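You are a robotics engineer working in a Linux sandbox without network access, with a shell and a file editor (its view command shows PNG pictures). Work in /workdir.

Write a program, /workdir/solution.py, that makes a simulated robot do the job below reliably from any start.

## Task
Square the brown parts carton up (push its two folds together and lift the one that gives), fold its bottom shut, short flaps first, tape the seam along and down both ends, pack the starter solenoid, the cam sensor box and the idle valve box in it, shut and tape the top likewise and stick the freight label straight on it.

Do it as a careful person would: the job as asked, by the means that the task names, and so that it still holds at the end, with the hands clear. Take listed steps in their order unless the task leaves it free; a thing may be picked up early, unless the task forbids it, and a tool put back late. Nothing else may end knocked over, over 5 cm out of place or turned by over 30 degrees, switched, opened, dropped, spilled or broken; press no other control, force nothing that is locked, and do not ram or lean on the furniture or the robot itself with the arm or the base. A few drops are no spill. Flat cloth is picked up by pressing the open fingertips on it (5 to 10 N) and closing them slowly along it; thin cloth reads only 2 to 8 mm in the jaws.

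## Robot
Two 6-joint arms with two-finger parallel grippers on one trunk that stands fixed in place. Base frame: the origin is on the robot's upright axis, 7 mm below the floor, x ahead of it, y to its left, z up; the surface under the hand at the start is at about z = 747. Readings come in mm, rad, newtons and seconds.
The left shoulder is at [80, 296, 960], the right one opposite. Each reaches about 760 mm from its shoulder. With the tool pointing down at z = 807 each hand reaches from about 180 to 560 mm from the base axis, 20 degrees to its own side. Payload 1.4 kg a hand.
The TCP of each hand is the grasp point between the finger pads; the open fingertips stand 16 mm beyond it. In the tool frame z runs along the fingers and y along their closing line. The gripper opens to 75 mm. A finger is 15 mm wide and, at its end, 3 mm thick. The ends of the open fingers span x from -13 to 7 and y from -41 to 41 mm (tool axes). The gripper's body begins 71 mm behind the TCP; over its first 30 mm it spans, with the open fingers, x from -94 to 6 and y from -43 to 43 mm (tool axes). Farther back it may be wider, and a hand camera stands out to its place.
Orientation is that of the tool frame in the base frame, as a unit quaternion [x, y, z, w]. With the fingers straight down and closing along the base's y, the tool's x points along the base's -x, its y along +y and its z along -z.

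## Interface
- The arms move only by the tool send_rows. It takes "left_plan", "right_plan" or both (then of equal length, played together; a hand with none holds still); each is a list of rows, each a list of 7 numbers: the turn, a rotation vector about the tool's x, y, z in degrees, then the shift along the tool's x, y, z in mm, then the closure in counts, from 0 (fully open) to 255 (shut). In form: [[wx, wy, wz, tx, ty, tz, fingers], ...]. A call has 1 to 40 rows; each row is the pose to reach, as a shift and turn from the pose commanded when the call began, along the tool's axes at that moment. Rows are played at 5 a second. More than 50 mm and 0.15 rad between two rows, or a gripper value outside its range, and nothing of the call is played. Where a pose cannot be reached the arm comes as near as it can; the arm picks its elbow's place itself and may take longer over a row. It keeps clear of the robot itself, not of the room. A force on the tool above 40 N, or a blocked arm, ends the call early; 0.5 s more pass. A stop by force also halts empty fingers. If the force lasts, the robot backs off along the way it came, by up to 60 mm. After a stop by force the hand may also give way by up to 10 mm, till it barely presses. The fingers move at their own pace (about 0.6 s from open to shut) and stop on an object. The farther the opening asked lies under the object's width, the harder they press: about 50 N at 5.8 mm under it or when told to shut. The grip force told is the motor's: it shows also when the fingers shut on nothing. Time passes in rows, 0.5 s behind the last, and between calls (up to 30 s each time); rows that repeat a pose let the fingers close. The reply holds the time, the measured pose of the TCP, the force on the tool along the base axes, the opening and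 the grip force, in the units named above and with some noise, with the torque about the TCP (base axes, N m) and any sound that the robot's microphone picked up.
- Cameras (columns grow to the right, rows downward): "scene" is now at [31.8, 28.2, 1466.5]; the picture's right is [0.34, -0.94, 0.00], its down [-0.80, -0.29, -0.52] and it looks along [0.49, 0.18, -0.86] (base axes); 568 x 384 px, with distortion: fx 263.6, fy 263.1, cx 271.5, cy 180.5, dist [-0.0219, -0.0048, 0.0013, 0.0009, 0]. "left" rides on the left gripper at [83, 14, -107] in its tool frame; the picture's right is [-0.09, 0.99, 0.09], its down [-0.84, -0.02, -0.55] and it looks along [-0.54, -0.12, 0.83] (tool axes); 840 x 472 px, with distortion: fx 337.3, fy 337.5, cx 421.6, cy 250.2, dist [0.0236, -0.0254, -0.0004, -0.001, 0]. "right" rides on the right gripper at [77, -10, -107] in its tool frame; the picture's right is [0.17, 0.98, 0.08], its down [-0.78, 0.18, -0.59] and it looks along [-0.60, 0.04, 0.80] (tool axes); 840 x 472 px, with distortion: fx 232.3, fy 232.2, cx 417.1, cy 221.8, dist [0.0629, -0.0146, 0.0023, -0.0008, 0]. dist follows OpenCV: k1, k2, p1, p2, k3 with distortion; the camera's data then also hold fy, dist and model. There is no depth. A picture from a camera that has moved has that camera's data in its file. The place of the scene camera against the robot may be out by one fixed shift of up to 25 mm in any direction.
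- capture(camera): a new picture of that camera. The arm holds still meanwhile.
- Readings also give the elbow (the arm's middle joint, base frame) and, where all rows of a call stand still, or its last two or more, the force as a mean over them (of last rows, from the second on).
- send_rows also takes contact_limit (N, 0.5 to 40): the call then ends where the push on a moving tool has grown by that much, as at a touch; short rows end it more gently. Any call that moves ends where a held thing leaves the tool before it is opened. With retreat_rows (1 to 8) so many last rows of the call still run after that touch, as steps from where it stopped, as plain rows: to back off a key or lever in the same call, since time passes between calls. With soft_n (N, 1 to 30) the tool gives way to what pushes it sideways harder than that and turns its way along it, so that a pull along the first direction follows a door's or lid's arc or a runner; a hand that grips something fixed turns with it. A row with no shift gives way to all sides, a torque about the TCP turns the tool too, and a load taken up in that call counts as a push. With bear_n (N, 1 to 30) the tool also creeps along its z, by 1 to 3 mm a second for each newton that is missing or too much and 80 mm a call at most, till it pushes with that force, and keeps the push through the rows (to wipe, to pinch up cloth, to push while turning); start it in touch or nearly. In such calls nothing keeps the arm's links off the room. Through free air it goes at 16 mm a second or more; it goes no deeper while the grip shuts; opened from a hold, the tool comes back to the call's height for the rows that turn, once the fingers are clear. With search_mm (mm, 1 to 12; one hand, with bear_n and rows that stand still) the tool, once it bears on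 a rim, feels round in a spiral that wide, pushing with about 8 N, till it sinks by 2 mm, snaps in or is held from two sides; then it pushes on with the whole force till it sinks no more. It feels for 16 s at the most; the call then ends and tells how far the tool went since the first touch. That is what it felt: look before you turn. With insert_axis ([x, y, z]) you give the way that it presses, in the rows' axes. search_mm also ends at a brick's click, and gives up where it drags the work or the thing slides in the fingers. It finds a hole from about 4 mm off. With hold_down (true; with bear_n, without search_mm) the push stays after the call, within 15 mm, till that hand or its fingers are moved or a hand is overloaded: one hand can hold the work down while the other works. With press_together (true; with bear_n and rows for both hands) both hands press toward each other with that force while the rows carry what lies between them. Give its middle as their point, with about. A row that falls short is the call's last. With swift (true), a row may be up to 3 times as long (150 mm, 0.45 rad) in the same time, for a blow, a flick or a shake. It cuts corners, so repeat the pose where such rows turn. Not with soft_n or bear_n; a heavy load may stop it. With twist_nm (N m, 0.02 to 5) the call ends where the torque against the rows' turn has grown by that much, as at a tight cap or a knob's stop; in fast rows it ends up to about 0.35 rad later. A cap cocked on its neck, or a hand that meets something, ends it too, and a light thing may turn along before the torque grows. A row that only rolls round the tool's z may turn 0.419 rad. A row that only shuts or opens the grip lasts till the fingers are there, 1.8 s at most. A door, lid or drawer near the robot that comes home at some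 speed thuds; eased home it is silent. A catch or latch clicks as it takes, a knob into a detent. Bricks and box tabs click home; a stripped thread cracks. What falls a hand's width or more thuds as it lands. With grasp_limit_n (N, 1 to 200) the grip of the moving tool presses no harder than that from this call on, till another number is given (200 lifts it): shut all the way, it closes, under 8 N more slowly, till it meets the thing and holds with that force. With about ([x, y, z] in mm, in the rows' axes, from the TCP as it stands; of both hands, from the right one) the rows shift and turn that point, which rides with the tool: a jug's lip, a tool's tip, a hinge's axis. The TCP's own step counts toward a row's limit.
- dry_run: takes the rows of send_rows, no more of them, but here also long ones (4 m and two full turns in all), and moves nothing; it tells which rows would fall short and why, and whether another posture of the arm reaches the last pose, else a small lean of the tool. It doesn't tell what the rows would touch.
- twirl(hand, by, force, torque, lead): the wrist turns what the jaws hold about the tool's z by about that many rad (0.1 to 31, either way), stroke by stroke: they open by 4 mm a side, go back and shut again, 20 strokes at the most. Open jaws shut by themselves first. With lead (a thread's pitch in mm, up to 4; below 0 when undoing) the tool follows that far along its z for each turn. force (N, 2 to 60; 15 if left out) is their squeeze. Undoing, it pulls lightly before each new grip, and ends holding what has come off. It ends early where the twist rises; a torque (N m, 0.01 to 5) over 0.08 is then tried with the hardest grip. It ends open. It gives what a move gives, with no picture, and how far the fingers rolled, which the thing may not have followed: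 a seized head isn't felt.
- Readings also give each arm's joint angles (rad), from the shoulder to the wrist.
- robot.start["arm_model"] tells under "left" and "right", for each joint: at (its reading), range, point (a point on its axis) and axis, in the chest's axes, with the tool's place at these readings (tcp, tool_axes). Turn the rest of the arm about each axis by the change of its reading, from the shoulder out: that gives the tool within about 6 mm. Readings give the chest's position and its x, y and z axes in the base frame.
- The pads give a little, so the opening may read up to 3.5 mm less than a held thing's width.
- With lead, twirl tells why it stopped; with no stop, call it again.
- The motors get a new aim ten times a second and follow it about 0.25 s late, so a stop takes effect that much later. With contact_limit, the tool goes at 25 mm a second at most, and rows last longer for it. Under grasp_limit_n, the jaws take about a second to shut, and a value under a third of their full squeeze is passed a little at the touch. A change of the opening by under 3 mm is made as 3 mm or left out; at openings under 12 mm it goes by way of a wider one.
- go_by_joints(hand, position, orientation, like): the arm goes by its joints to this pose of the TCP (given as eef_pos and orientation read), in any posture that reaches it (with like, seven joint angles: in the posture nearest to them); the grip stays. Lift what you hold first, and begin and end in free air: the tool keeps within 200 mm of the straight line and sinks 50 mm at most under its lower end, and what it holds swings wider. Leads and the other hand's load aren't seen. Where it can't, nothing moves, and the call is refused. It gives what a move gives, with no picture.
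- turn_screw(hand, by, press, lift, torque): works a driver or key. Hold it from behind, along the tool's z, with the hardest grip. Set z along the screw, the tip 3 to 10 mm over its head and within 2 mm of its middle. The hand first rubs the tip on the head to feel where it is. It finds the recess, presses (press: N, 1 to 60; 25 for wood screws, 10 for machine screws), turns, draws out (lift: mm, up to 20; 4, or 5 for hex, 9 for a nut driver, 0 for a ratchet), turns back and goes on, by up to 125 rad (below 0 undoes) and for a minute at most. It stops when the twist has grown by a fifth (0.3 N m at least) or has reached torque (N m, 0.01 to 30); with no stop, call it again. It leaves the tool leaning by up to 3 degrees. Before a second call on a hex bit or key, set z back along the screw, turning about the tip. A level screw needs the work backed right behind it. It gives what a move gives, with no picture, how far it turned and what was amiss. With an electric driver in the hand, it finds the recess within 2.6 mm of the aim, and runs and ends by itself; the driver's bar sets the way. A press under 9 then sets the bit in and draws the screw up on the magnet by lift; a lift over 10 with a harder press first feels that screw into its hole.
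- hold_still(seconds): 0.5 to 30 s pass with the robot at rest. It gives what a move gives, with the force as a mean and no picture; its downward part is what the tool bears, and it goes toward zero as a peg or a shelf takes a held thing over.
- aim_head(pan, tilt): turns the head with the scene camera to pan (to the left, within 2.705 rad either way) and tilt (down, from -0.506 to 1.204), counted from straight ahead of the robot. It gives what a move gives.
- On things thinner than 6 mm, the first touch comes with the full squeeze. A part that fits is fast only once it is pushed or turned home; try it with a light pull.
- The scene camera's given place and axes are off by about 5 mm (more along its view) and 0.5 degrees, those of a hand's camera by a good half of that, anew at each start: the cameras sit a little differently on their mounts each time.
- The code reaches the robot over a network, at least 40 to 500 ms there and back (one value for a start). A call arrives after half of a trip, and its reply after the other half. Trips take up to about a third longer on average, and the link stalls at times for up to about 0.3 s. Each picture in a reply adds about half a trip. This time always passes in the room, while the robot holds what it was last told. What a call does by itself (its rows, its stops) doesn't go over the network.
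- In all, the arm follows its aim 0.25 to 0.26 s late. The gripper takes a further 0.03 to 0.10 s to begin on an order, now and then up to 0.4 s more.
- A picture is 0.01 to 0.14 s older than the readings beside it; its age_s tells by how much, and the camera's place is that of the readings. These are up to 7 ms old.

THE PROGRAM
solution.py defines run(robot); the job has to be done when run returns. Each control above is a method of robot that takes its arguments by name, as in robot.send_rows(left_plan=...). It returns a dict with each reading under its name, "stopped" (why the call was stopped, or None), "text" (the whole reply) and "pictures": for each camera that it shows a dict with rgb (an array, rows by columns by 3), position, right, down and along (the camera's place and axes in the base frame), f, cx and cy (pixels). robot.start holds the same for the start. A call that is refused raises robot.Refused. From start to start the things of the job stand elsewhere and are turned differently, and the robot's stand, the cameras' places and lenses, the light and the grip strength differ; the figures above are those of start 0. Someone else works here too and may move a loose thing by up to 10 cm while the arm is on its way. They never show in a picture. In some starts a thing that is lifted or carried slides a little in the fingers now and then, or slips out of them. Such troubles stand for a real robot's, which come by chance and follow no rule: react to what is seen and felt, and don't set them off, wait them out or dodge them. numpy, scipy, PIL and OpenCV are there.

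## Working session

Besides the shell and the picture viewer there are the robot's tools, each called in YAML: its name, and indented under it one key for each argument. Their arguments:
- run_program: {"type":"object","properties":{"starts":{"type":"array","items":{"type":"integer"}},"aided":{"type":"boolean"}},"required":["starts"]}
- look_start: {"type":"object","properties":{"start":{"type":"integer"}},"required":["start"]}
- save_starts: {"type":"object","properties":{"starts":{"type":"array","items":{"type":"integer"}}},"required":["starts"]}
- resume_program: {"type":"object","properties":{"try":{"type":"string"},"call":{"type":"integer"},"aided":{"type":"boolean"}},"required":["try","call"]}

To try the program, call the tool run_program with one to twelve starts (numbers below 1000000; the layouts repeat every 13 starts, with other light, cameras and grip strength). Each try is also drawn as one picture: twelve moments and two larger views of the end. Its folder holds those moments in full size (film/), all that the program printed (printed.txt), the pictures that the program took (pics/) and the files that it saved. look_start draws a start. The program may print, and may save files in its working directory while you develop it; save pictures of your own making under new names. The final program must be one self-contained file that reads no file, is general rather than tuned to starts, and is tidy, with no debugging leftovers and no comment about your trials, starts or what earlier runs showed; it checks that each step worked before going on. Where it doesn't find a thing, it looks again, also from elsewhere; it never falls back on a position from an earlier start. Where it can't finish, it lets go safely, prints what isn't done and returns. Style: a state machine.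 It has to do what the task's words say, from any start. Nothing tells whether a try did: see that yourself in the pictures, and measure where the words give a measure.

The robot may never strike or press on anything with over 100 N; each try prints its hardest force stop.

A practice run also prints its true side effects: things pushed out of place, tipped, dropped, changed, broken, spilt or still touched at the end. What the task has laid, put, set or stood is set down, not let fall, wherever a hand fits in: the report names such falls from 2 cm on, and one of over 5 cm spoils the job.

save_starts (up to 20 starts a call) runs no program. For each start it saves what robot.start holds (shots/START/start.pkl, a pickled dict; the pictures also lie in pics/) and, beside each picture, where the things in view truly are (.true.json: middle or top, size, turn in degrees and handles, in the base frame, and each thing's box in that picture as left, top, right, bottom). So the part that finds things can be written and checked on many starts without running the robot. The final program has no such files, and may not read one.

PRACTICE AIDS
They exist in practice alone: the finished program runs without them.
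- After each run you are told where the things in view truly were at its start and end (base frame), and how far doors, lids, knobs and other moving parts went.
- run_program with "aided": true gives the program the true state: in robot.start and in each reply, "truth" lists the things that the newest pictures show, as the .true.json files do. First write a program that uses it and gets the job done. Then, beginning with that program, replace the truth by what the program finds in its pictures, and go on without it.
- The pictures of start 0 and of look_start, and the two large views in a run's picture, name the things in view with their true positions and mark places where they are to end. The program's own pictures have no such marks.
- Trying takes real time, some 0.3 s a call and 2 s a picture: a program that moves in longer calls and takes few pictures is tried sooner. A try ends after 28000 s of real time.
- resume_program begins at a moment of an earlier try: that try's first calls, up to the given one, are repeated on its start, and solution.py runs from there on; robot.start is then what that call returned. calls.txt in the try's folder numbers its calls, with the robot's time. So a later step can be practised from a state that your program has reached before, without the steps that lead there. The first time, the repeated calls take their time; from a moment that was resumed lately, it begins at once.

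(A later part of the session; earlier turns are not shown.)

```bash
cd /workdir/dev; cat calib.py model.py plan.py see.py
```

```text
SURVEY = np.array([[-0.4, 0.0, 1.7, 1.3, 1.3, -1.2], [0.6, 0.3, 1.9, 0.8, 2.3, -1.6], [0.5, 0.2, 1.8, 0.9, 1.4, -1.0],
                   [0.3, 0.5, 1.1, 1.2, 1.4, -0.9], [0.1, 0.1, 1.9, 0.5, 1.7, 0.0], [0.3, 0.65, 1.1, 1.4, 2.0, 1.1],
                   [0.0, 0.85, 1.1, 1.4, 0.9, 1.2], [0.5, -0.3, 2.1, 0.8, 1.8, 1.6], [-0.4, 0.5, 1.75, 0.6, 0.9, 1.6],
                   [-0.4, 0.35, 1.95, 1.0, 0.8, 1.0]])
ARM_SPREAD = np.r_[2, 2, 2, 4, 3, 5, 10, 10, 6, 0.7, 0.7, 0.2, 3, 3, 3, 0.4, 0.4, 0.4]
SCENE_SPREAD = np.r_[14, 14, 14, 0.6, 0.6, 0.6, 12]


def level_grid(x0, x1, y0, y1, z, step):
    """Points of a level plane, laid out like a map seen from the robot."""
    x, y = np.meshgrid(np.arange(x1, x0, -step), np.arange(y1, y0, -step), indexing="ij")
    return np.dstack([x, y, np.full(x.shape, z)]).astype(float)


def bench_texture(view, grid):
    grey = np.log(cv2.cvtColor(view.rgb, cv2.COLOR_RGB2GRAY).astype(np.float32) + 10)
    top = view.sample(grid, np.dstack([grey, np.ones_like(grey)]))
    band = cv2.GaussianBlur(top[..., 0], (0, 0), 1.0) - cv2.GaussianBlur(top[..., 0], (0, 0), 5.0)
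    return np.clip(band, -0.1, 0.1), cv2.erode((top[..., 1] > 0.99).astype(np.uint8), np.ones((9, 9))) > 0


def patch_matches(view, texture, bare, grid, reach, least):
    """Where patches of the bench, as a hand camera sees them, lie in the scene camera's map."""
    half, step = 12, grid[0, 0, 0] - grid[1, 0, 0]
    seen, valid = bench_texture(view, grid)
    padded = cv2.copyMakeBorder(texture, reach, reach, reach, reach, cv2.BORDER_CONSTANT)
    pairs = []
    for i in range(half, grid.shape[0] - half, half):
        for j in range(half, grid.shape[1] - half, half):
            if unit(grid[i, j] - view.T[:3, 3])[2] > -0.4 or not valid[i - half:i + half, j - half:j + half].all():
                continue
            m = cv2.matchTemplate(padded[i - half:i + half + 2 * reach, j - half:j + half + 2 * reach],
                                  seen[i - half:i + half, j - half:j + half], cv2.TM_CCOEFF_NORMED)
            _, best, _, (b, a) = cv2.minMaxLoc(m)
            row, col = i + a - reach, j + b - reach
            if best < least or not (0 < a < 2 * reach and 0 < b < 2 * reach):
                continue
            if 0 <= row < bare.shape[0] and 0 <= col < bare.shape[1] and bare[row, col]:
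                da = 0.5 * (m[a - 1, b] - m[a + 1, b]) / (m[a - 1, b] - 2 * best + m[a + 1, b] - 1e-9)
                db = 0.5 * (m[a, b - 1] - m[a, b + 1]) / (m[a, b - 1] - 2 * best + m[a, b + 1] - 1e-9)
                pairs.append((grid[row, col] - step * vec(da, db, 0), grid[i, j]))
    return np.array(pairs).reshape(-1, 2, 3)


def register(view, texture, bare, grid):
    """Places a hand camera on the bench's pattern; gives the matched bench points and their pixels."""
    for reach, least, tolerance in ((35, 0.5, 5.0), (6, 0.65, 2.0), (3, 0.7, 1.3)):
        pairs = patch_matches(view, texture, bare, grid, reach, least)
        if len(pairs) < 15:
            return None
        _, good = cv2.findHomography(pairs[:, 1, :2], pairs[:, 0, :2], cv2.RANSAC, tolerance, maxIters=5000)
        if good is None or good.sum() < 15:
            return None
        pairs = pairs[good.ravel() > 0]
        points, pixels, T = pairs[:, 0], view.project(pairs[:, 1]), view.T
        x = refine(lambda x: (view.project(points, T @ small_pose(x)) - pixels).ravel(),
                   np.zeros(6), [30, 30, 30, 8, 8, 8])
        view.T = T @ small_pose(x)
    keep = np.linspace(0, len(points) - 1, min(len(points), 60)).astype(int)
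    return (points[keep], pixels[keep]) if len(points) >= 25 else None


def calibrate(rig):
    """Fits both arms, the scene camera and the bench's height to one another. Gives each arm's misfits in pixels."""
    scene = rig.raw_view("scene")
    grid = level_grid(160, 860, -700, 560, rig.table, 2.0)
    texture, bare = bench_texture(scene, grid)
    tint = np.log(cv2.GaussianBlur(scene.sample(grid), (0, 0), 3).astype(np.float32) + 8)
    tint = tint[..., 0] - tint[..., 2]
    bare &= cv2.erode((np.abs(tint - np.median(tint[bare])) < 0.25).astype(np.uint8), np.ones((17, 17))) > 0
    shots = []
    for hand, arm in rig.arms.items():
        for q in SURVEY:
            rig.swing(rest=4, **{hand: q})
            view = rig.raw_view(hand)
            joints = ik(hand, view.T @ inv(arm.mount))[0]
            found = register(view, texture, bare, grid)
            if found:
                shots.append((hand, joints, view, found[0] - scene.T[:3, 3], found[1]))
        rig.swing(rest=0, **{hand: PARK})

    def misfits(x):
        eye, turn = scene.T[:3, 3] + x[:3], small_pose(x)[:3, :3]
        for hand, joints, view, rays, pixels in shots:
            rays = rays @ turn.T
            points = eye + rays * ((rig.table + x[6] - eye[2]) / rays[:, 2:])
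            error = x[7:25] if hand == "left" else x[25:]
            yield (view.project(points, rig.arms[hand].camera(joints, error)) - pixels).ravel()

    if not shots:
        return {h: [] for h in HANDS}
    x = refine(lambda x: 0.4 * np.concatenate(list(misfits(x))), np.zeros(43),
               np.r_[SCENE_SPREAD, ARM_SPREAD, ARM_SPREAD], rounds=10, soft=0.4)
    left = [float(np.sqrt(np.mean(m ** 2))) for m in misfits(x)]
    rig.scene_error, rig.table = x[:6], rig.table + x[6]
    rig.arms["left"].error, rig.arms["right"].error = x[7:25], x[25:]
    return {h: [m for m, shot in zip(left, shots) if shot[0] == h] for h in HANDS}
FINGER_BALLS = np.array([[-1, 1, 12, 4], [2, 2, 2, 5], [-10, 2, 2, 5], [-20, 3, -8, 5], [0, 4, -14, 7], [-16, 5, -20, 7],
                         [-32, 5, -22, 6], [-2, 8, -35, 9], [-25, 8, -37, 10], [-48, 8, -39, 9], [-5, 12, -54, 12],
                         [-35, 12, -55, 12], [-62, 12, -56, 12], [-88, 12, -59, 10]], float)
BODY_BALLS = np.array([[x, y, -76, 17] for x in (-10, -44, -78) for y in (-35, 0, 35)]
                      + [[-44, 0, z, 30] for z in (-105, -140, -175)]
                      + [[x, 0, -126, 9] for x in (0, 20, 40, 60)] + [[86, 0, -122, 24]], float)
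LENGTH, WIDTH, HEIGHT, FLAP, CARD = 230.0, 160.0, 101.0, 80.0, 3.5


def hand_balls(width):
    """Balls (x, y, z, radius in the tool's axes) that fill out a hand opened to `width`."""
    finger = FINGER_BALLS + [0, width / 2, 0, 0]
    return np.vstack([finger, finger * [1, -1, 1, 1], BODY_BALLS])


def moved(T, balls):
    centres = balls[:, :3] @ np.swapaxes(T[..., :3, :3], -1, -2) + T[..., None, :3, 3]
    return np.concatenate([centres, np.broadcast_to(balls[:, 3:], centres.shape[:-1] + (1,))], -1)


def arm_balls(arm, q, tool_balls):
    """Balls round an arm and its hand, in the base frame, for one posture or many."""
    shoulder, elbow, pitch, wrist, axis, T = links(arm.hand, q + np.radians(arm.error[:6]))
    centres = [elbow + s * (pitch - elbow) for s in np.linspace(0, 1, 6)]
    centres += [(shoulder + elbow) / 2, wrist + 62 * axis]
    base = arm.base(arm.error)
    centres = apply(base, np.stack(centres, -2))
    radii = np.broadcast_to(vec(60, 65, 58, 50, 42, 42, 48, 40)[:, None], centres.shape[:-1] + (1,))
    return np.concatenate([np.concatenate([centres, radii], -1), moved(base @ T, tool_balls)], -2)


def box_gap(balls, boxes):
    """The least distance between each set of balls and a list of boxes (pose, size)."""
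    gap = np.full(balls.shape[:-2], 1e3)
    for T, size in boxes:
        d = np.abs(apply(inv(T), balls[..., :3])) - np.asarray(size) / 2
        d = np.sqrt((np.maximum(d, 0) ** 2).sum(-1)) + np.minimum(d.max(-1), 0)
        gap = np.minimum(gap, (d - balls[..., 3]).min(-1))
    return gap


def ball_gap(balls, others):
    a, b = balls[..., :3], others[..., :3]
    squares = (a * a).sum(-1)[..., None] + (b * b).sum(-1)[..., None, :] - 2 * a @ np.swapaxes(b, -1, -2)
    return (np.sqrt(np.maximum(squares, 0)) - balls[..., 3:] - others[..., None, :, 3]).min((-1, -2))


def wall(K, side, square=90.0):
    """A wall's middle, x pointing out of it. Sides 0 to 3: right end, back, left end, front."""
    across = WIDTH / 2 * vec(cosd(square), sind(square), 0)
    place = (LENGTH / 2 * X, across + 2 * Y, -LENGTH / 2 * X, -across - 2 * Y)[side]
    return K @ pose(place, rot(UP, 90 * side + (0 if side % 2 else square - 90)))


def hinge(K, side, end=1, square=90.0):
    """A flap's hinge: x points out of the wall, z along the unfolded flap."""
    return wall(K, side, square) @ turn(X, 90 - 90 * end) @ pose([0, 0, HEIGHT / 2 - (0 if side % 2 else CARD)])


def carton_boxes(K, upper=(0, 0, 0, 0), lower=(0, 0, 0, 0), square=90.0):
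    """The walls and flaps of the carton about its middle K (x along the seam), the flaps folded by those angles."""
    boxes = [(wall(K, side, square), (CARD, (WIDTH, LENGTH)[side % 2], HEIGHT)) for side in range(4)]
    return boxes + [(hinge(K, side, end, square) @ turn(Y, -angles[side]) @ pose([0, 0, FLAP / 2]),
                     (CARD, (WIDTH, LENGTH)[side % 2] - 6, FLAP))
                    for end, angles in ((1, upper), (-1, lower)) for side in range(4) if angles[side] is not None]


def lying(table, x, y, yaw, square):
    """The middle of a carton that lies on its front wall, whose middle is at x, y, the bottom toward the robot."""
    return (pose([x, y, table + CARD / 2], rot(UP, yaw) @ rot(X, 90))
            @ pose([WIDTH / 2 * cosd(square), WIDTH / 2 * sind(square) + 2, 0]))


class Carton:
    """The carton's middle K, the angle between its walls, and how far its bottom and top flaps are folded."""

    def __init__(self, K, square=90.0, bottom=(0, 0, 0, 0), top=(0, 0, 0, 0)):
        self.K, self.square, self.bottom, self.top = K, square, np.array(bottom, float), np.array(top, float)

    def boxes(self, K=None):
        return carton_boxes(self.K if K is None else K, self.bottom, self.top, self.square)

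    def shifted(self, x, y, yaw):
        return pose(self.K[:3, 3] + [x, y, 0], rot(UP, yaw) @ self.K[:3, :3])
OTHER = {"left": "right", "right": "left"}


def fixtures(table):
    """The bench, and the robot's own shelf and mast, as boxes."""
    return {"bench": [(pose([600, 0, table - 100]), (1200, 2400, 200))],
            "robot": [(pose([-50, 0, 800]), (400, 1000, 204)), (pose([-20, 0, 1200]), (140, 140, 700))]}


def tool_balls(arm, width=None):
    return np.vstack([hand_balls(75 * (1 - arm.grip / 255) if width is None else width), arm.held])


def clearance(rig, hand, q, skip=(), width=None):
    """How far the arm, at each of the postures q, stays from the room and from the other arm."""
    arm, other = rig.arms[hand], rig.arms[OTHER[hand]]
    balls = arm_balls(arm, q, tool_balls(arm, width))
    gap = box_gap(balls, [box for name, boxes in rig.room.items() if name not in skip for box in boxes])
    if "arm" in skip:
        return gap
    return np.minimum(gap, ball_gap(balls, arm_balls(other, rig.joints(other.hand), tool_balls(other))))


def leeway(rig, hand, ways, skip=(), width=None):
    """For each way (a series of tool poses) the least room to spare: mm of clearance, or 0.01 rad in a joint."""
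    q, margin = rig.arms[hand].joints(ways)
    spare = 100 * margin.min(-1)
    good = np.flatnonzero(spare > 0)
    for part in np.array_split(good, 1 + len(good) * q.shape[1] // 1500):
        if len(part):
            spare[part] = np.minimum(spare[part], clearance(rig, hand, q[part], skip, width).min(-1))
    return spare


def route(rig, hand, goal, skip, width):
    """Postures that lead the arm to `goal` clear of the room: straight if it can, else by one or two detours."""
    start = rig.joints(hand)
    ends = clearance(rig, hand, np.array([start, goal]), skip, width)
    share = np.linspace(0, 1, 25)[:, None]

    def spare(way):
        q = np.concatenate([a + share * (b - a) for a, b in zip([start] + way, way)])
        wanted = np.minimum(ends[0] - 3 + 25 * np.abs(q - start).max(1), ends[1] - 3 + 25 * np.abs(q - goal).max(1))
        return (clearance(rig, hand, q, skip, width) - np.minimum(wanted, 22)).min()

    best, chance = (spare([goal]), [goal]), np.random.default_rng(0)
    for k in range(1200):
        if best[0] >= 0:
            break
        spread = min(0.12 + k / 400, 0.9)
        stops = [start + s * (goal - start) for s in ((0.5,), (0.1, 0.9))[k % 2]]
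        way = [np.clip(q + spread * (chance.normal(size=6) * 0.7 - vec(0, 1, 0, 0, 0, 0)), JOINT_LO + 0.2,
                       JOINT_HI - 0.2) for q in stops] + [goal]
        best = max(best, (spare(way), way), key=lambda found: found[0])
    if best[0] < -8:
        raise Failed(f"the {hand} arm finds no clear way")
    return best[1]


def travel(rig, hand, goal, grip=None, skip=(), rest=1):
    """Takes a hand through free air to a tool pose or a posture."""
    arm = rig.arms[hand]
    if goal.ndim == 2:
        goal, margin = arm.joints(goal)
        if margin < -0.03:
            raise Failed(f"a pose is out of the {hand} hand's reach")
    grip = arm.grip if grip is None else grip
    way = route(rig, hand, goal, skip, 75 * (1 - grip / 255))
    return rig.swing(rest=rest, grips={hand: grip}, **{hand: way})


def attitudes(direction, spread, step=12.0, rolls=20):
    """Tool attitudes, at every roll, whose fingers point within `spread` degrees of a direction."""
    R = frame(direction, np.cross(direction, [0.31, 0.17, 0.9]) + 1e-3 * Y)
    leans = [rot(rot(UP, a) @ X, lean) for lean in np.arange(0, spread + 1e-6, step)
             for a in np.linspace(0, 360, max(1, round(360 * sind(lean) / step)), endpoint=False)]
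    return (R @ np.array(leans)[:, None] @ rot(UP, np.arange(0, 360, rolls))).reshape(-1, 3, 3)
CORNERS = np.array([[x, y, z] for x in (-0.5, 0.5) for y in (-0.5, 0.5) for z in (-0.5, 0.5)])
EDGE_POINTS = np.array([[a + s * (b - a), a + (s + 0.02) * (b - a)] for i, a in enumerate(CORNERS) for b in CORNERS[:i]
                        if np.abs(a - b).sum() == 1 for s in np.linspace(0.06, 0.92, 9)])


def chroma(rgb):
    """Colour without brightness: the logarithms of red over green and of green over blue."""
    logs = np.log(np.asarray(rgb, np.float32) + 6)
    return logs[..., :2] - logs[..., 1:]


def likeness(view, colour, ground):
    """A map that is 1 where the picture has that chroma and falls to 0 at the chroma of the ground."""
    d = chroma(cv2.GaussianBlur(view.rgb.astype(np.float32), (0, 0), 0.7)) - ground
    axis = (colour - ground) / np.sum((colour - ground) ** 2)
    along, aside = d @ axis, d @ vec(-axis[1], axis[0])
    return (np.clip(along, 0, 1) * np.clip(2 - 2.5 * np.abs(aside), 0, 1)).astype(np.float32)


def silhouette(view, hulls, scale=1):
    mask = np.zeros((scale * view.h, scale * view.w), np.uint8)
    for points in hulls:
        px = view.project(points.reshape(-1, 3))
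        px = px[px[:, 0] > -9e3]
        if len(px) > 2:
            cv2.fillConvexPoly(mask, cv2.convexHull(np.round(scale * (px + 0.5) - 0.5).astype(np.int32)), 1)
    return mask


def pick(image, px, border=0):
    px = px.astype(np.float32)
    return cv2.remap(image, px[..., 0], px[..., 1], cv2.INTER_LINEAR, borderValue=border)


def box_edges(boxes):
    return [apply(T, EDGE_POINTS * size) for T, size in boxes]


def outline_matches(view, likely, solids, reach):
    """For the edge points on the solids' outline: their numbers, normals and the nearest step in the map."""
    px = view.project(np.concatenate(solids))
    run = px[:, 1] - px[:, 0]
    length = np.linalg.norm(run, axis=1)
    px, normal = px[:, 0], run[:, ::-1] * [1, -1] / (length[:, None] + 1e-9)
    sides = pick(silhouette(view, solids, 3).astype(np.float32),
                 3 * (px[:, None] + normal[:, None] * [[-0.7], [0.7]] + 0.5) - 0.5, np.nan)
    normal *= np.sign(sides[:, :1] - sides[:, 1:])
    on = np.flatnonzero((np.abs(sides[:, 0] - sides[:, 1]) > 0.9) & (length > 0.08))
    if not len(on):
        return on, normal[on], px[on], 0
    steps = np.arange(-reach - 3, reach + 3.1, 0.25)
    profile = pick(likely, px[on, None] + normal[on, None] * steps[:, None], np.nan)
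    seen = ~np.isnan(profile).any(1)
    taps = np.linspace(-3, 3, 25)
    taps = -taps * np.exp(-taps ** 2 / 3)
    fall = np.lib.stride_tricks.sliding_window_view(np.nan_to_num(profile), 25, 1) @ taps / taps[:12].sum()
    best = np.argmax(fall * (1 - 0.3 * (steps[12:-12] / reach) ** 2), 1)
    good = seen & (fall.max(1) > 0.25) & (best > 0) & (best < fall.shape[1] - 1)
    return on[good], normal[on[good]], (px[on] + normal[on] * steps[12:-12][best, None])[good], int(seen.sum())


def fit_outline(maps, shape, x, spread, reaches=(12, 7, 4, 2.5)):
    """Fits shape(x), a list of convex solids, to maps of (view, likeness). Also gives the share of it that fits."""
    prior, share = np.array(x, float), 0.0
    for reach in reaches:
        found = [outline_matches(view, likely, shape(x), reach) for view, likely in maps]

        def residuals(x):
            points = np.concatenate(shape(x))[:, 0]
            return np.concatenate([((view.project(points[on]) - target) * normal).sum(1)
                                   for (view, _), (on, normal, target, _) in zip(maps, found)])

        if sum(len(f[0]) for f in found) < 8:
            return prior, 0.0
        x = refine(residuals, x, spread, 4, prior, reach / 4)
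        share = np.sum(np.abs(residuals(x)) < 1.2) / sum(f[3] for f in found)
    return x, share


def best_rectangle(score, grid, size, yaws, rim):
    """The place and yaw at which a rectangle is fullest of `score` against a rim round it."""
    step = grid[0, 0, 0] - grid[1, 0, 0]
    n = int((math.hypot(*size) / 2 + 1.5 * rim) / step)
    offsets = -step * np.dstack([*np.mgrid[-n:n + 1, -n:n + 1], np.zeros((2 * n + 1, 2 * n + 1))])
    best = (-1e9,)
    for yaw in yaws:
        out = (np.abs(offsets @ rot(UP, yaw))[..., :2] - np.asarray(size) / 2).max(-1)
        inner, outer = out < 0, (out >= 0) & (out < rim)
        fit = cv2.filter2D(score, -1, inner / inner.sum() - outer / outer.sum(), borderType=cv2.BORDER_CONSTANT)
        _, value, _, (col, row) = cv2.minMaxLoc(fit)
        best = max(best, (value, *grid[row, col, :2], yaw))
    return best[0], vec(*best[1:])


def find_flat_carton(view, table):
    """The flat carton's place (x, y, yaw of its front wall), how well it fits, and the chroma of card and bench."""
    grid = level_grid(190, 740, -560, 260, table + 6, 4.0)
    colours = chroma(cv2.GaussianBlur(view.sample(grid), (0, 0), 1))
    tint = colours.sum(-1)
    _, (x, y, yaw) = best_rectangle(np.clip(tint - np.percentile(tint, 20), 0, 0.5), grid,
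                                    (LENGTH + WIDTH, HEIGHT + 2 * FLAP), range(-150, -30, 3), 20)
    out = (np.abs((grid - vec(x, y, 0)) @ rot(UP, yaw))[..., :2] - [(LENGTH + WIDTH) / 2, HEIGHT / 2 + FLAP]).max(-1)
    card, bench = np.median(colours[out < -15], 0), np.median(colours[(out > 10) & (out < 60)], 0)
    start = vec(x - WIDTH / 2 * cosd(yaw), y - WIDTH / 2 * sind(yaw), yaw)
    place, share = fit_outline([(view, likeness(view, card, bench))],
                               lambda p: box_edges(carton_boxes(lying(table, *p, 2), square=2)), start, (20, 20, 5))
    return place, share, card, bench


def hidden_by_arms(rig, view):
    """The pixels that the arms may cover."""
    mask, eye = np.zeros((view.h, view.w), np.uint8), view.T[:3, 3]
    ring = np.column_stack([cosd(np.arange(0, 360, 30)), sind(np.arange(0, 360, 30)), np.zeros(12)])
    for hand, arm in rig.arms.items():
        balls = [b for b in arm_balls(arm, rig.joints(hand), tool_balls(arm)) if np.linalg.norm(b[:3] - eye) > b[3] + 45]
        mask |= silhouette(view, [b[:3] + (b[3] + 9) * ring @ frame(b[:3] - eye, view.T[:3, 1]).T for b in balls])
    return mask > 0


def card_map(rig, view, tints):
    return view, np.where(hidden_by_arms(rig, view), np.nan, likeness(view, *tints)).astype(np.float32)


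def fit_carton(maps, carton, loose=25.0, square=0.0, bottom=0.0, top=0.0):
    """The carton where the maps show it on the bench; the numbers say how far each of its measures may be off."""
    spread = np.r_[loose, loose, loose / 3, square, np.broadcast_to(bottom, 4), np.broadcast_to(top, 4)]
    free = spread > 0

    def changed(x):
        d = np.zeros(12)
        d[free] = x
        return Carton(carton.shifted(*d[:3]), carton.square + d[3], carton.bottom + d[4:8], carton.top + d[8:])

    x, share = fit_outline(maps, lambda x: box_edges(changed(x).boxes()), np.zeros(free.sum()), spread[free])
    return changed(x), share
```

```bash
cd /workdir/dev; cat job.py gun.py clamp.py
```

```text
TIP = vec(-1, 0, 16)


def behind_tips(width=0.0):
    balls = hand_balls(width)
    return balls[balls[:, 2] < -5]


def fingertip_way(rig, hand, frames, shapes, direction, spread=50.0, keep=None):
    """Tool poses that carry the shut fingertips with `frames` and leave most room, the carton being `shapes` there.

    The arm stays on the outer side of the plane `keep`, given as a point and a normal."""
    R = attitudes(direction, spread)
    ways = np.array(frames)[None] @ tip_at(np.zeros(3), R, TIP)[:, None]
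    spare = np.minimum(leeway(rig, hand, ways, ("carton", "arm"), 0.0), 30)
    good = np.flatnonzero(spare > 0)
    if not len(good):
        raise Failed(f"the {hand} hand cannot reach the carton")
    for k, boxes in enumerate(shapes):
        spare[good] = np.minimum(spare[good], 4 * box_gap(moved(ways[good, k], behind_tips()), boxes) + 12)
    if keep is not None:
        balls = arm_balls(rig.arms[hand], rig.arms[hand].joints(ways[good])[0], BODY_BALLS)
        spare[good] = np.minimum(spare[good], 2 * ((balls[..., :3] - keep[0]) @ keep[1] - balls[..., 3]).min((1, 2)))
    best = np.argmax(spare + 20 * R[:, :, 2] @ unit(direction))
    log('way', hand, round(spare[best]), R[best][:, 2], R[best][:, 0])
    return ways[best]


def relook(rig, carton, tints, **free):
    maps = [card_map(rig, snap(rig, 'c'), tints)]
    guesses = [carton] + [Carton(carton.K, w, carton.bottom, carton.top) for w in (55, 70, 85) if free.get("square")]
    found, share = max((fit_carton(maps, guess, **free) for guess in guesses), key=lambda fit: fit[1])
    found, share = fit_carton(maps, found, **free)
    log('seen', I(found.K[:3, 3]), round(heading(found.K[:3, 0])), 'moved', I((found.K - carton.K)[:3, 3]), round(found.square), I(found.bottom), I(found.top), round(share, 2), angles(rig.robot))
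    carton.__dict__.update(found.__dict__)
    rig.room["carton"] = carton.boxes()


def flap_pinches(carton, end, sides=range(4)):
    """Tool poses, in the carton's axes, that pinch a flap by its free edge, and the room that each leaves."""
    angles = carton.bottom if end > 0 else carton.top
    G = np.array([hinge(np.eye(4), side, end, carton.square) @ turn(Y, -angles[side])
                  @ pose([0, s * ((WIDTH, LENGTH)[side % 2] / 2 - 34), FLAP - 14], rot(X, lean) @ frame(-UP, face * X))
                  for side in sides for s in np.linspace(-1, 1, 7) for lean in range(-60, 61, 10) for face in (1, -1)])
    room = box_gap(moved(np.stack([G, G @ pose(-45 * UP)], 1), hand_balls(40)), carton.boxes(np.eye(4))).min(1)
    return G[room > 3], room[room > 3]


def carry(rig, carton, goals, end, lift=45.0, hands=HANDS):
    """Pinches a flap and sets the carton down at the handiest of the goals."""
    G, room = flap_pinches(carton, end)
    back, up, best = pose(-45 * UP), pose(lift * UP), (0,)
    for hand in hands:
        def spare(K):
            return leeway(rig, hand, np.stack([K @ G @ back, K @ G, up @ K @ G], 1), ("carton", "arm"), 40)

        first = np.minimum(spare(carton.K), 3 * room)
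        for goal in goals:
            both = np.minimum(first, spare(goal))
            best = max(best, (both.max(), hand, goal, G[np.argmax(both)]), key=lambda b: b[0])
    if not best[0]:
        raise Failed("no flap of the carton is within reach")
    _, hand, goal, G = best
    arm = rig.arms[hand]
    log('carry', hand, round(best[0]), round(heading(goal[:3, 0])), I(G[:3, 3]), G[:3, 2])
    travel(rig, hand, carton.K @ G @ back, closure(40))
    rig.move(speed=80, **{hand: carton.K @ G})
    rig.grip(**{hand: SHUT}); state(rig, 'pinched', [hand])
    rig.move(**{hand: up @ carton.K @ G})
    points = np.concatenate(box_edges(carton.boxes(inv(G))))[::4, 0]
    arm.held, rig.room["carton"] = np.column_stack([points, np.full(len(points), 5.0)]), []
    travel(rig, hand, up @ goal @ G)
    rig.move(speed=60, rest=2, **{hand: goal @ G}); rig.look(); state(rig, 'down', [hand])
    rig.grip(**{hand: closure(40)})
    rig.move(**{hand: goal @ G @ back})
    carton.K = goal
    arm.held, rig.room["carton"] = arm.held[:0], carton.boxes()
    return hand


def outline_balls(boxes, radius=4.0):
    points = np.concatenate(box_edges(boxes))[::4, 0]
    return np.column_stack([points, np.full(len(points), radius)])


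def pinch_room(rig, hand, K, G, lift=45.0):
    ways = np.stack([K @ G @ pose(-45 * UP), K @ G, pose(lift * UP) @ K @ G], 1)
    return leeway(rig, hand, ways, ("carton", "arm"), 40)


def pushed(K, aside, length):
    """Where the lying carton gets when it is pushed along its own axis, `aside` of its middle."""
    swing = math.degrees(length * aside / 94.0 ** 2)
    return pose(K[:3, 3] - length * rot(UP, swing / 2) @ K[:3, 2], rot(UP, swing) @ K[:3, :3])


def nudge(rig, carton, goals):
    """Pushes the lying carton by its near edge to where a flap is easier to pinch. False if nothing is to be won."""
    G, room = flap_pinches(carton, 1)
    ends = {h: np.minimum(3 * room, np.max([pinch_room(rig, h, K, G) for K in goals], 0)) for h in HANDS}
    balls = outline_balls(carton.boxes(np.eye(4)))
    things = [box for name, boxes in rig.room.items() if name not in ("carton", "bench") for box in boxes]
    clear = min(box_gap(moved(carton.K, balls), things), 15)

    def worth(aside, length):
        K = pushed(carton.K, aside, length)
        if box_gap(moved(np.array([K, pushed(carton.K, aside, length / 2)]), balls), things).min() < clear:
            return -1e3
        return min(32, max(np.minimum(end[end > 5], pinch_room(rig, h, K, G[end > 5])).max(initial=-50)
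                           for h, end in ends.items() if (end > 5).any())) - 0.08 * length

    now = worth(0, 0)
    best, aside, length = max((worth(a, n), a, n) for a in (-85, -55, -25, 0) for n in range(12, 90, 12))
    log('nudge', round(now), round(best), aside, length)
    if now > 18 or best < now + 3:
        return False
    edge = apply(hinge(np.eye(4), 1, 1, carton.square), [-14, 0, FLAP + 5])
    edge[0] = np.clip(aside, edge[0] - 90, edge[0] + 90)
    Ks = [pushed(carton.K, aside, n) for n in np.linspace(0, length, 5)]
    points = [apply(Ks[0], edge + 18 * UP)] + [apply(K, edge) for K in Ks] + [apply(Ks[-1], edge + 18 * UP)]
    way = fingertip_way(rig, "left", pose(points), [carton.boxes(K) for K in Ks[:1] + Ks + Ks[-1:]], -UP, 36)
    travel(rig, "left", way[0], SHUT, rest=0)
    rig.move(speed=70, left=[*way[1:-1], *way[-2:]])
    carton.K = Ks[-1]
    rig.room["carton"] = carton.boxes()
    travel(rig, "left", PARK)
    return True


def flaps_of(carton, end):
    return carton.bottom if end > 0 else carton.top


def without_flap(carton, end, side):
    angles = [None if s == side else a for s, a in enumerate(flaps_of(carton, end))]
    return carton_boxes(carton.K, *((angles, carton.top) if end > 0 else (carton.bottom, angles)))


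def rest_angle(fold):
    return 0.6 * fold - 6


def bend(rig, carton, end, sides, folds=(54, 46)):
    """Pinches one of these flaps, twists the carton square by it, and breaks its crease. Gives the side."""
    best = (0,)
    for fold in folds:
        for side in sides:
            half = (WIDTH / 2 - 44, LENGTH / 2 - 19)[side % 2]
            places = np.array([pose([0, s, FLAP - 12], rot(X, lean) @ frame(-UP, face * X)) for face in (1, -1)
                               for s in np.linspace(-half, half, 7) for lean in range(-90, 91, 10)])
            start = flaps_of(carton, end)[side]
            stages = [(carton.square, start)] + [(89, max(angle, start)) for angle in np.linspace(0, fold, 4)]
            ways = np.array([hinge(carton.K, side, end, w) @ turn(Y, -a) for w, a in stages])[None] @ places[:, None]
            own = box_gap(moved(ways[:, 1:], hand_balls(14)), without_flap(carton, end, side)).min(1)
            own = np.minimum(own, box_gap(moved(ways[:, 0], hand_balls(40)), carton.boxes()))
            for hand in HANDS:
                spare = np.minimum(leeway(rig, hand, ways, ("carton", "arm"), 14), 3 * own)
                best = max(best, (spare.max(), hand, side, fold, ways[np.argmax(spare)]), key=lambda b: b[0])
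        if best[0] > 12:
            break
    if not best[0]:
        raise Failed("a flap is out of reach")
    _, hand, side, fold, way = best
    log('bend', hand, side, fold, round(best[0]), way[0][:3, 2])
    back = pose(-45 * UP)
    park(rig, OTHER[hand])
    travel(rig, hand, way[0] @ back, closure(40))
    rig.move(speed=80, **{hand: way[0]})
    rig.grip(**{hand: SHUT}); state(rig, 'pinched', [hand])
    press = (2.8, 5.0)[side % 2]
    rig.move(speed=90, rest=2, **{hand: [pushing(T, -share * press * UP, carton.K[:3, 3])
                                         for T, share in zip(way[1:], (0.35, 0.75, 0.95, 1))]})
    rig.look(hand); state(rig, 'bent', [hand]); snap(rig, 'bent')
    rig.move(speed=120, **{hand: [way[3], blend(way[2], way[3], 0.6)]})
    rig.grip(**{hand: closure(20)})
    rig.move(**{hand: rig.aim(hand) @ back})
    carton.square, flaps_of(carton, end)[side] = 88.0, rest_angle(fold)
    rig.room["carton"] = carton.boxes()
    park(rig, hand)
    return side


def park(rig, *hands):
    for hand in hands or HANDS:
        if np.abs(rig.joints(hand) - PARK).max() > 0.1:
            travel(rig, hand, PARK)


def tuck(rig, carton, end, side, reach=48.0, fold=160.0):
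    """Pushes a bent short flap down with one open finger, then closes the jaws on flap and wall to over-fold it."""
    H, start = hinge(carton.K, side, end, carton.square), flaps_of(carton, end)[side]
    angles = np.r_[start - 22, np.linspace(start, 135, 7)]
    tips = np.array([apply(turn(Y, -a), [3, 0, reach]) for a in angles])
    tips = np.vstack([tips[0] + 45 * UP, tips])
    R = np.array([rot(X, lean) @ frame(-UP, face * X) for lean in range(-30, 31, 6) for face in (1, -1)])
    tools = np.concatenate([tip_at(s * Y + 39 * X, R, TIP) for s in range(-50, 51, 10)])
    ways = H @ pose(tips)[None] @ tools[:, None]
    own = box_gap(moved(ways, hand_balls(75)), without_flap(carton, end, side)).min(1)
    spare = {h: np.minimum(leeway(rig, h, ways, ("carton", "arm"), 75), 3 * own) for h in HANDS}
    hand = max(HANDS, key=lambda h: spare[h].max())
    if spare[hand].max() <= 0:
        raise Failed("a short flap is out of reach")
    way = ways[np.argmax(spare[hand])]
    log('tuck', hand, side, round(spare[hand].max()), way[0][:3, 2])
    park(rig, OTHER[hand])
    travel(rig, hand, way[0], OPEN, rest=0)
    keys = [pushing(T, -np.interp(a - start, (0, 30), (0, 5)) * UP, apply(H, tip)) for T, a, tip in zip(way[1:], angles, tips[1:])]
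    for part in (keys[:4], keys[4:6], keys[6:]):
        rig.move(speed=70, rest=2, **{hand: part}); rig.look(hand); state(rig, 'push', [hand])
    snap(rig, 'push')
    for width in (55, 38, 24):
        depth = math.sqrt(reach ** 2 - min(width - 7, 34) ** 2)
        T = pose(H[:3, :3] @ (vec(3 - width / 2, 0, -depth) - tips[-1] - 39 * X)) @ way[-1]
        rig.move(speed=60, rest=2, grips={hand: closure(width)}, **{hand: pushing(T, -3 * UP)}); rig.look(hand); state(rig, 'shut', [hand])
    rig.move(speed=70, grips={hand: closure(50)}, **{hand: [way[-1], way[-3], pose(70 * UP) @ way[-3]]}); rig.look(hand); state(rig, 'off', [hand])
    flaps_of(carton, end)[side] = 88
    rig.room["carton"] = carton.boxes()
    park(rig, hand)
ROLLER, ROLLER_RADIUS = vec(149, -51, 0), 12.5
GUN_WEIGHT, GUN_MIDDLE = 4.4, vec(22, -5, -3)
GUN_BALLS = np.array([[x, -16, 0, 17] for x in range(-135, -20, 22)]
                     + [[43.5 + 30 * cosd(a), 10.5 + 30 * sind(a), 0, 28] for a in range(0, 360, 45)]
                     + [[105, -30, 0, 22], [*ROLLER, ROLLER_RADIUS]], float)


def gun_grasp(along, tilt, face):
    """The tool's pose in the gun's axes; with face 1 the hand's camera is on the roller's side."""
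    return pose([along, -16, 0], rot(Y, -tilt) @ frame(-UP, -face * Y))


def gun_at(S, along, up, lean):
    """The gun's pose with its roller at a place in the seam's axes S (x the way of travel) and its handle leaning."""
    R = rot(Y, lean) @ np.column_stack([-UP, -X, Y])
    return S @ pose(vec(along, 0, up) - R @ ROLLER, R)


def gun_boxes(A):
    return [(A @ pose([-82, -16, 0]), (134, 24, 40)), (A @ pose([43.5, 10.5, -2]), (109, 109, 54)),
            (A @ pose([125, -35, -2]), (74, 58, 54))]


def gun_way(rig, places, face, tilts):
    """The best grasp that takes the gun from the bench at all these places, and the room that it leaves."""
    choices = [(along, tilt) for along in (-32, -45, -58, -71) for tilt in tilts]
    G = np.array([gun_grasp(along, tilt, face) for along, tilt in choices])
    ways = np.stack([pose(lift * UP) @ A @ G for A in places for lift in (10, 60)], 1)
    own = box_gap(moved(G, hand_balls(45)), gun_boxes(np.eye(4))[1:])
    spare = np.minimum(leeway(rig, "right", ways, ("gun", "arm"), 50), np.minimum(2.5 * own, 22))
    best = np.argmax(spare + [0.05 * along - 0.05 * abs(tilt) for along, tilt in choices]); log('gun way', choices[best], spare[best])
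    return G[best], spare[best]


def lift_gun(rig, A, G):
    travel(rig, "right", pose(60 * UP) @ A @ G, closure(55), rest=0)
    rig.move(speed=80, rest=2, right=A @ G)
    rig.grip(right=SHUT); state(rig, 'gripped', ['right'])
    rig.arms["right"].take(moved(inv(G), GUN_BALLS), GUN_WEIGHT, apply(inv(G), GUN_MIDDLE))
    rig.room["gun"] = []


def drop_gun(rig, B, G):
    rig.move(speed=80, rest=2, right=B @ G)
    rig.grip(right=closure(55))
    rig.move(right=pose(60 * UP) @ B @ G)
    rig.arms["right"].take()
    rig.room["gun"] = gun_boxes(B)


def move_gun(rig, A, B):
    """Moves the gun on the bench from A to B."""
    G, _ = gun_way(rig, [A, B], -1, range(-30, 46, 15))
    lift_gun(rig, A, G)
    rig.move(right=[pose(15 * UP) @ T @ G for T in (A, B)])
    drop_gun(rig, B, G)


def seam(rig, carton, end):
    """Axes on the middle of the shut face, x along the seam toward the left."""
    along = carton.K[:3, 0] * np.sign(carton.K[1, 0])
    return pose(carton.K[:3, 3] + (HEIGHT / 2 + 2) * UP, rot(UP, heading(along)))


END, OVER = LENGTH / 2 + 2 + ROLLER_RADIUS, ROLLER_RADIUS
WALL_PUSH, SEAM_PUSH = 5.0, 8.5
# Places that a stroke passes: the roller along and over the seam, and the handle's lean.
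FIRST_HALF = ((-165, -48, 12), (-END, -48, 12), (-END, 30, 20), (-108, OVER, 35), (-45, OVER, 35))
SECOND_HALF = ((85, OVER, 45), (END, 26, 54), (END, -10, 54), (END, -60, 54), (160, -50, 50), (175, 60, 45))


def flap_hold(S, along, up, tilt=52.0):
    """The left hand astride the seam, its fingers' sloped edges on both long flaps."""
    return S @ tip_at(vec(along, 0, up), rot(Y, tilt) @ frame(-UP, -Y), TIP)


def steadying(rig, S, G):
    """Where the left fingertips best hold the carton down while the last end is taped, and the room that leaves."""
    left, right = rig.arms["left"], rig.arms["right"]
    stroke = np.array([gun_at(S, *place) @ G for place in SECOND_HALF])
    swept = arm_balls(right, right.joints(stroke)[0], np.vstack([hand_balls(22), moved(inv(G), GUN_BALLS)]))
    R = attitudes(-UP, 62, 15, 30)
    tools = np.concatenate([tip_at(apply(S, [a, b, 0]), R, TIP) for a in (-20, 10) for b in (-50, -30)])
    q, margin = left.joints(tools)
    spare = np.minimum(100 * margin, 4 * (moved(tools, behind_tips()) @ vec(0, 0, 1, -1) - S[2, 3]).min(1) + 12)
    good = spare > 0
    spare[good] = np.minimum(spare[good], ball_gap(arm_balls(left, q[good], hand_balls(0)), swept.reshape(-1, 4)))
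    best = np.argmax(np.minimum(spare, 22) - 0.2 * np.linalg.norm(moved(tools, np.r_[TIP, 0][None])[:, 0, :3] - S[:3, 3], axis=1))
    return tools[best], spare[best]


class Stroke:
    """One strip of tape: up the far end, along the seam S and down the near end, the gun gripped at G."""

    def __init__(self, rig, S, G):
        self.rig, self.S, self.G = rig, S, G
        self.hold = None
        self.broken = False

    def roller(self):
        return apply(inv(self.S) @ self.rig.tool("right") @ inv(self.G), ROLLER)

    def key(self, along, up, lean, ahead=0.0, down=0.0):
        A = gun_at(self.S, along, up, lean)
        return pushing(A @ self.G, ahead * self.S[:3, 0] - down * UP, apply(A, ROLLER))

    def press(self, T, down, ahead=0.0):
        return pushing(T, ahead * self.S[:3, 0] - down * UP, apply(T, TIP))

    def go(self, *keys):
        """Moves the roller while the left hand, if it holds the carton, pushes back. True if tape was heard to run."""
        ways = {"right": [self.key(*key) for key in keys]}
        if self.hold is not None:
            ways["left"] = [self.press(self.hold, 17, -0.9 * (*key, 0)[3]) for key in keys]
        if self.rig.move(speed=70, rest=2, **ways):
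            raise Failed("the tape gun's stroke was stopped")
        self.broken |= "snap" in self.rig.heard; log(self.rig.robot.n, I(keys[-1]), I(self.roller()), I(apply(inv(self.S) @ self.rig.tool('left'), TIP)), self.rig.heard)
        return "rip" in self.rig.heard

    def settle(self, along, up, lean):
        """Brings the roller to a place in free air against the joints' friction; gives the place to ask for."""
        asked = vec(along, 0, up)
        for _ in range(3):
            miss = (vec(along, 0, up) - self.roller()) * [1, 0, 1]
            if np.abs(miss).max() < 2.5:
                break
            asked += np.clip(miss, -8, 8)
            self.go((asked[0], asked[2], lean))
        return asked[0], asked[2]

    def shut_flaps(self):
        rig = self.rig
        travel(rig, "right", self.key(*FIRST_HALF[0])[0], rest=0)
        travel(rig, "left", flap_hold(self.S, 45, 85), OPEN, rest=0)
        for up, width, force in ((45, 75, 2), (25, 64, 8), (0, 50, 15)):
            self.hold = flap_hold(self.S, 45, up)
            rig.move(speed=70, grips={"left": closure(width)}, left=self.press(self.hold, force))

    def up_the_far_end(self):
        self.hold = flap_hold(self.S, 45, 3, 34)
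        self.go(FIRST_HALF[0])
        if not self.go((-END, -48, 12), (-END, -48, 12, WALL_PUSH)):
            raise Failed("the tape does not stick to the far end")
        self.go((-END, -25, 12, WALL_PUSH))
        for up in (0, 8):
            if self.go((-END, up, 12, WALL_PUSH)):
                break
        wall = self.roller()[0] - 2
        self.S = self.S @ pose((wall + END) * X)
        self.go((-END - 5, up, 12))
        self.hold = flap_hold(self.S, 45, 0)
        self.go((-END - 5, 32, 22), (-109, 30, 35))

    def along_the_seam(self):
        rig = self.rig
        for edge in (-108, -104, -100):
            along, _ = self.settle(edge, 26, 35)
            if self.go((along, OVER + 4, 35), (along, OVER, 35, 0, 5.5)) and self.roller()[2] > 5:
                break
            self.go((-END - 8, 0, 30), (-END - 5, 32, 30), (edge + 4, 30, 35))
        else:
            raise Failed("the roller finds no hold on the seam")
        self.go((along + 6, OVER, 35, 0.5, SEAM_PUSH), (-75, OVER, 35, 1, SEAM_PUSH))
        self.hold = None
        rig.move(speed=80, right=self.key(-45, OVER, 35, 1, SEAM_PUSH),
                 left=[self.press(flap_hold(self.S, *place), force) for *place, force in ((100, 3, 10), (130, 12, 0), (155, 70, 0))])
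        park(rig, "left")
        self.go((85, OVER, 45, 1, SEAM_PUSH))

    def down_the_near_end(self):
        rig = self.rig
        T, _ = steadying(rig, self.S, self.G)
        travel(rig, "left", pose(35 * UP) @ T, SHUT)
        rig.move(speed=100, left=[T, self.press(T, 15)])
        self.hold = T
        asked = 85
        for edge in (106, 110):
            asked += edge - self.roller()[0]
            if self.go((asked, OVER, 50, 1, 6.5)) and self.roller()[0] > 102:
                break
        self.go((108, OVER + 4, 50), (110, 28, 52), (END + 9, 26, 54), (END + 7, -6, 54))
        for edge in (-7, -12, -17):
            _, up = self.settle(END + 6, edge, 54)
            if self.go((END, up, 54), (END, up, 54, -WALL_PUSH)) and self.roller()[2] < 0:
                break
            self.go((END + 8, up, 54))
        self.go((END, -58, 54, -WALL_PUSH))
        broken = self.broken
        self.go((END, -58, 54), *SECOND_HALF[-2:])
        self.broken, self.hold = broken, None
        rig.move(left=[T, pose(35 * UP) @ T])
        park(rig, "left")
def clamp_way(rig, hand, frames, rolls, half):
    """Tool poses that keep the fingertips on a face, whose outward normal is the x of `frames`, while it rolls.

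    The fingers may slant anew at each step; dynamic programming finds the series that leaves the arm most room."""
    R = attitudes(-X, 33, 11, 15).reshape(-1, 24, 3, 3)
    change = np.linalg.norm(R[:, None, 0, :, 2] - R[:, 0, :, 2], axis=2)
    change = np.where(change > 0.3, 1e9, 0.03 * change ** 2)
    R = np.swapaxes(R, 0, 1)[:, None] @ rot(UP, -rolls)[:, None]
    points = np.outer(half + np.r_[18, np.zeros(len(rolls) - 2), 18], X)
    tools = frames[:, None] @ tip_at(points[:, None], R, TIP)
    spare = leeway(rig, hand, tools.reshape(-1, 1, 4, 4), ("carton", "arm"), 0.0).reshape(tools.shape[:3])
    cost = np.exp(-np.clip(spare, -30, 25) / 5) + 0.01 * R[..., 0, 2]
    total, before = cost[:, 0], []
    for k in range(1, len(rolls)):
        steps = total[:, None] + change
        before.append(steps.argmin(2))
        total = steps.min(2) + cost[:, k]
    start, last = np.unravel_index(total.argmin(), total.shape)
    path = [last]
    for came_from in before[::-1]:
        path.insert(0, came_from[start, path[0]])
    steps = np.arange(len(rolls)); log(hand, I(spare[start, steps, path]))
    return spare[start, steps, path].min(), tools[start, steps, path]


def turn_over(rig, carton, goals, force=8.0):
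    """Takes the carton between the fingertips, by two flaps near their creases, and stands it on its bottom."""
    point, best = vec(0, 0, -HEIGHT / 2 - 14), (0,)
    shares = np.r_[0, 0, np.linspace(0, 1, 9), 1, 1]
    axis = Y * np.sign(carton.K[1, 1])
    for goal in goals:
        K = goal if goal[1, :3] @ axis > 0 else goal @ turn(UP, 180)
        A, B = (pose(apply(T, point), rot(UP, heading(T[:3, :3] @ axis))) for T in (carton.K, K))
        frames = np.array([blend(A, B, min(1, 2 * s)) for s in shares])
        frames[2:-2, 2, 3] = rig.table + 16 + np.maximum(66 * cosd(180 * shares), -118 * cosd(180 * shares))[2:-2] + 122 * sind(180 * shares[2:-2])
        for angle in (180, -180):
            ways = {"left": clamp_way(rig, "left", frames, angle * shares, WIDTH / 2 + 4),
                    "right": clamp_way(rig, "right", frames @ turn(UP, 180), -angle * shares, WIDTH / 2 + 4)}
            log(angle,[round(w[0]) for w in ways.values()],[w[1][0,:3,2]@frames[0,:3,:3] for w in ways.values()])
            best = max(best, (min(w[0] for w in ways.values()), K, frames, ways), key=lambda b: b[0])
    if not best[0]:
        raise Failed("the hands cannot take the carton between them")
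    _, K, frames, ways = best
    for hand in HANDS:
        travel(rig, hand, ways[hand][1][0], SHUT, rest=0)

    def key(h, k, f=force):
        T = ways[h][1][k]
        return pushing(T, -f * SIDE[h] * frames[k, :3, 0] + 0.8 * (1 < k < 11) * UP, apply(T, TIP))

    def rep(tag):
        snap(rig, 'cl'); t = rig.robot.truth
        log(tag, *[I(apply(rig.tool(h), TIP) - apply(rig.aim(h), TIP)) + I(rig.force(h)) for h in HANDS], angles(rig.robot))
        return np.linalg.norm(apply(rig.tool('left'), TIP) - apply(rig.tool('right'), TIP)) > 150
    rig.move(speed=70, **{h: [ways[h][1][1], key(h, 1)] for h in HANDS}); rep('squeezed')
    for part in ([2], [3, 4], [5, 6], [7, 8], [9, 10], [11]):
        rig.move(speed=120, **{h: [key(h, k) for k in part] for h in HANDS})
        if not rep(part): break
    rig.move(speed=50, **{h: list(ways[h][1][-2:]) for h in HANDS})
    carton.K = K
    rig.room["carton"] = carton.boxes()
    park(rig)


def upright(rig, x, y, yaw):
    return pose([x, y, rig.table + HEIGHT / 2 + 2], rot(UP, yaw) @ rot(X, 180))
```

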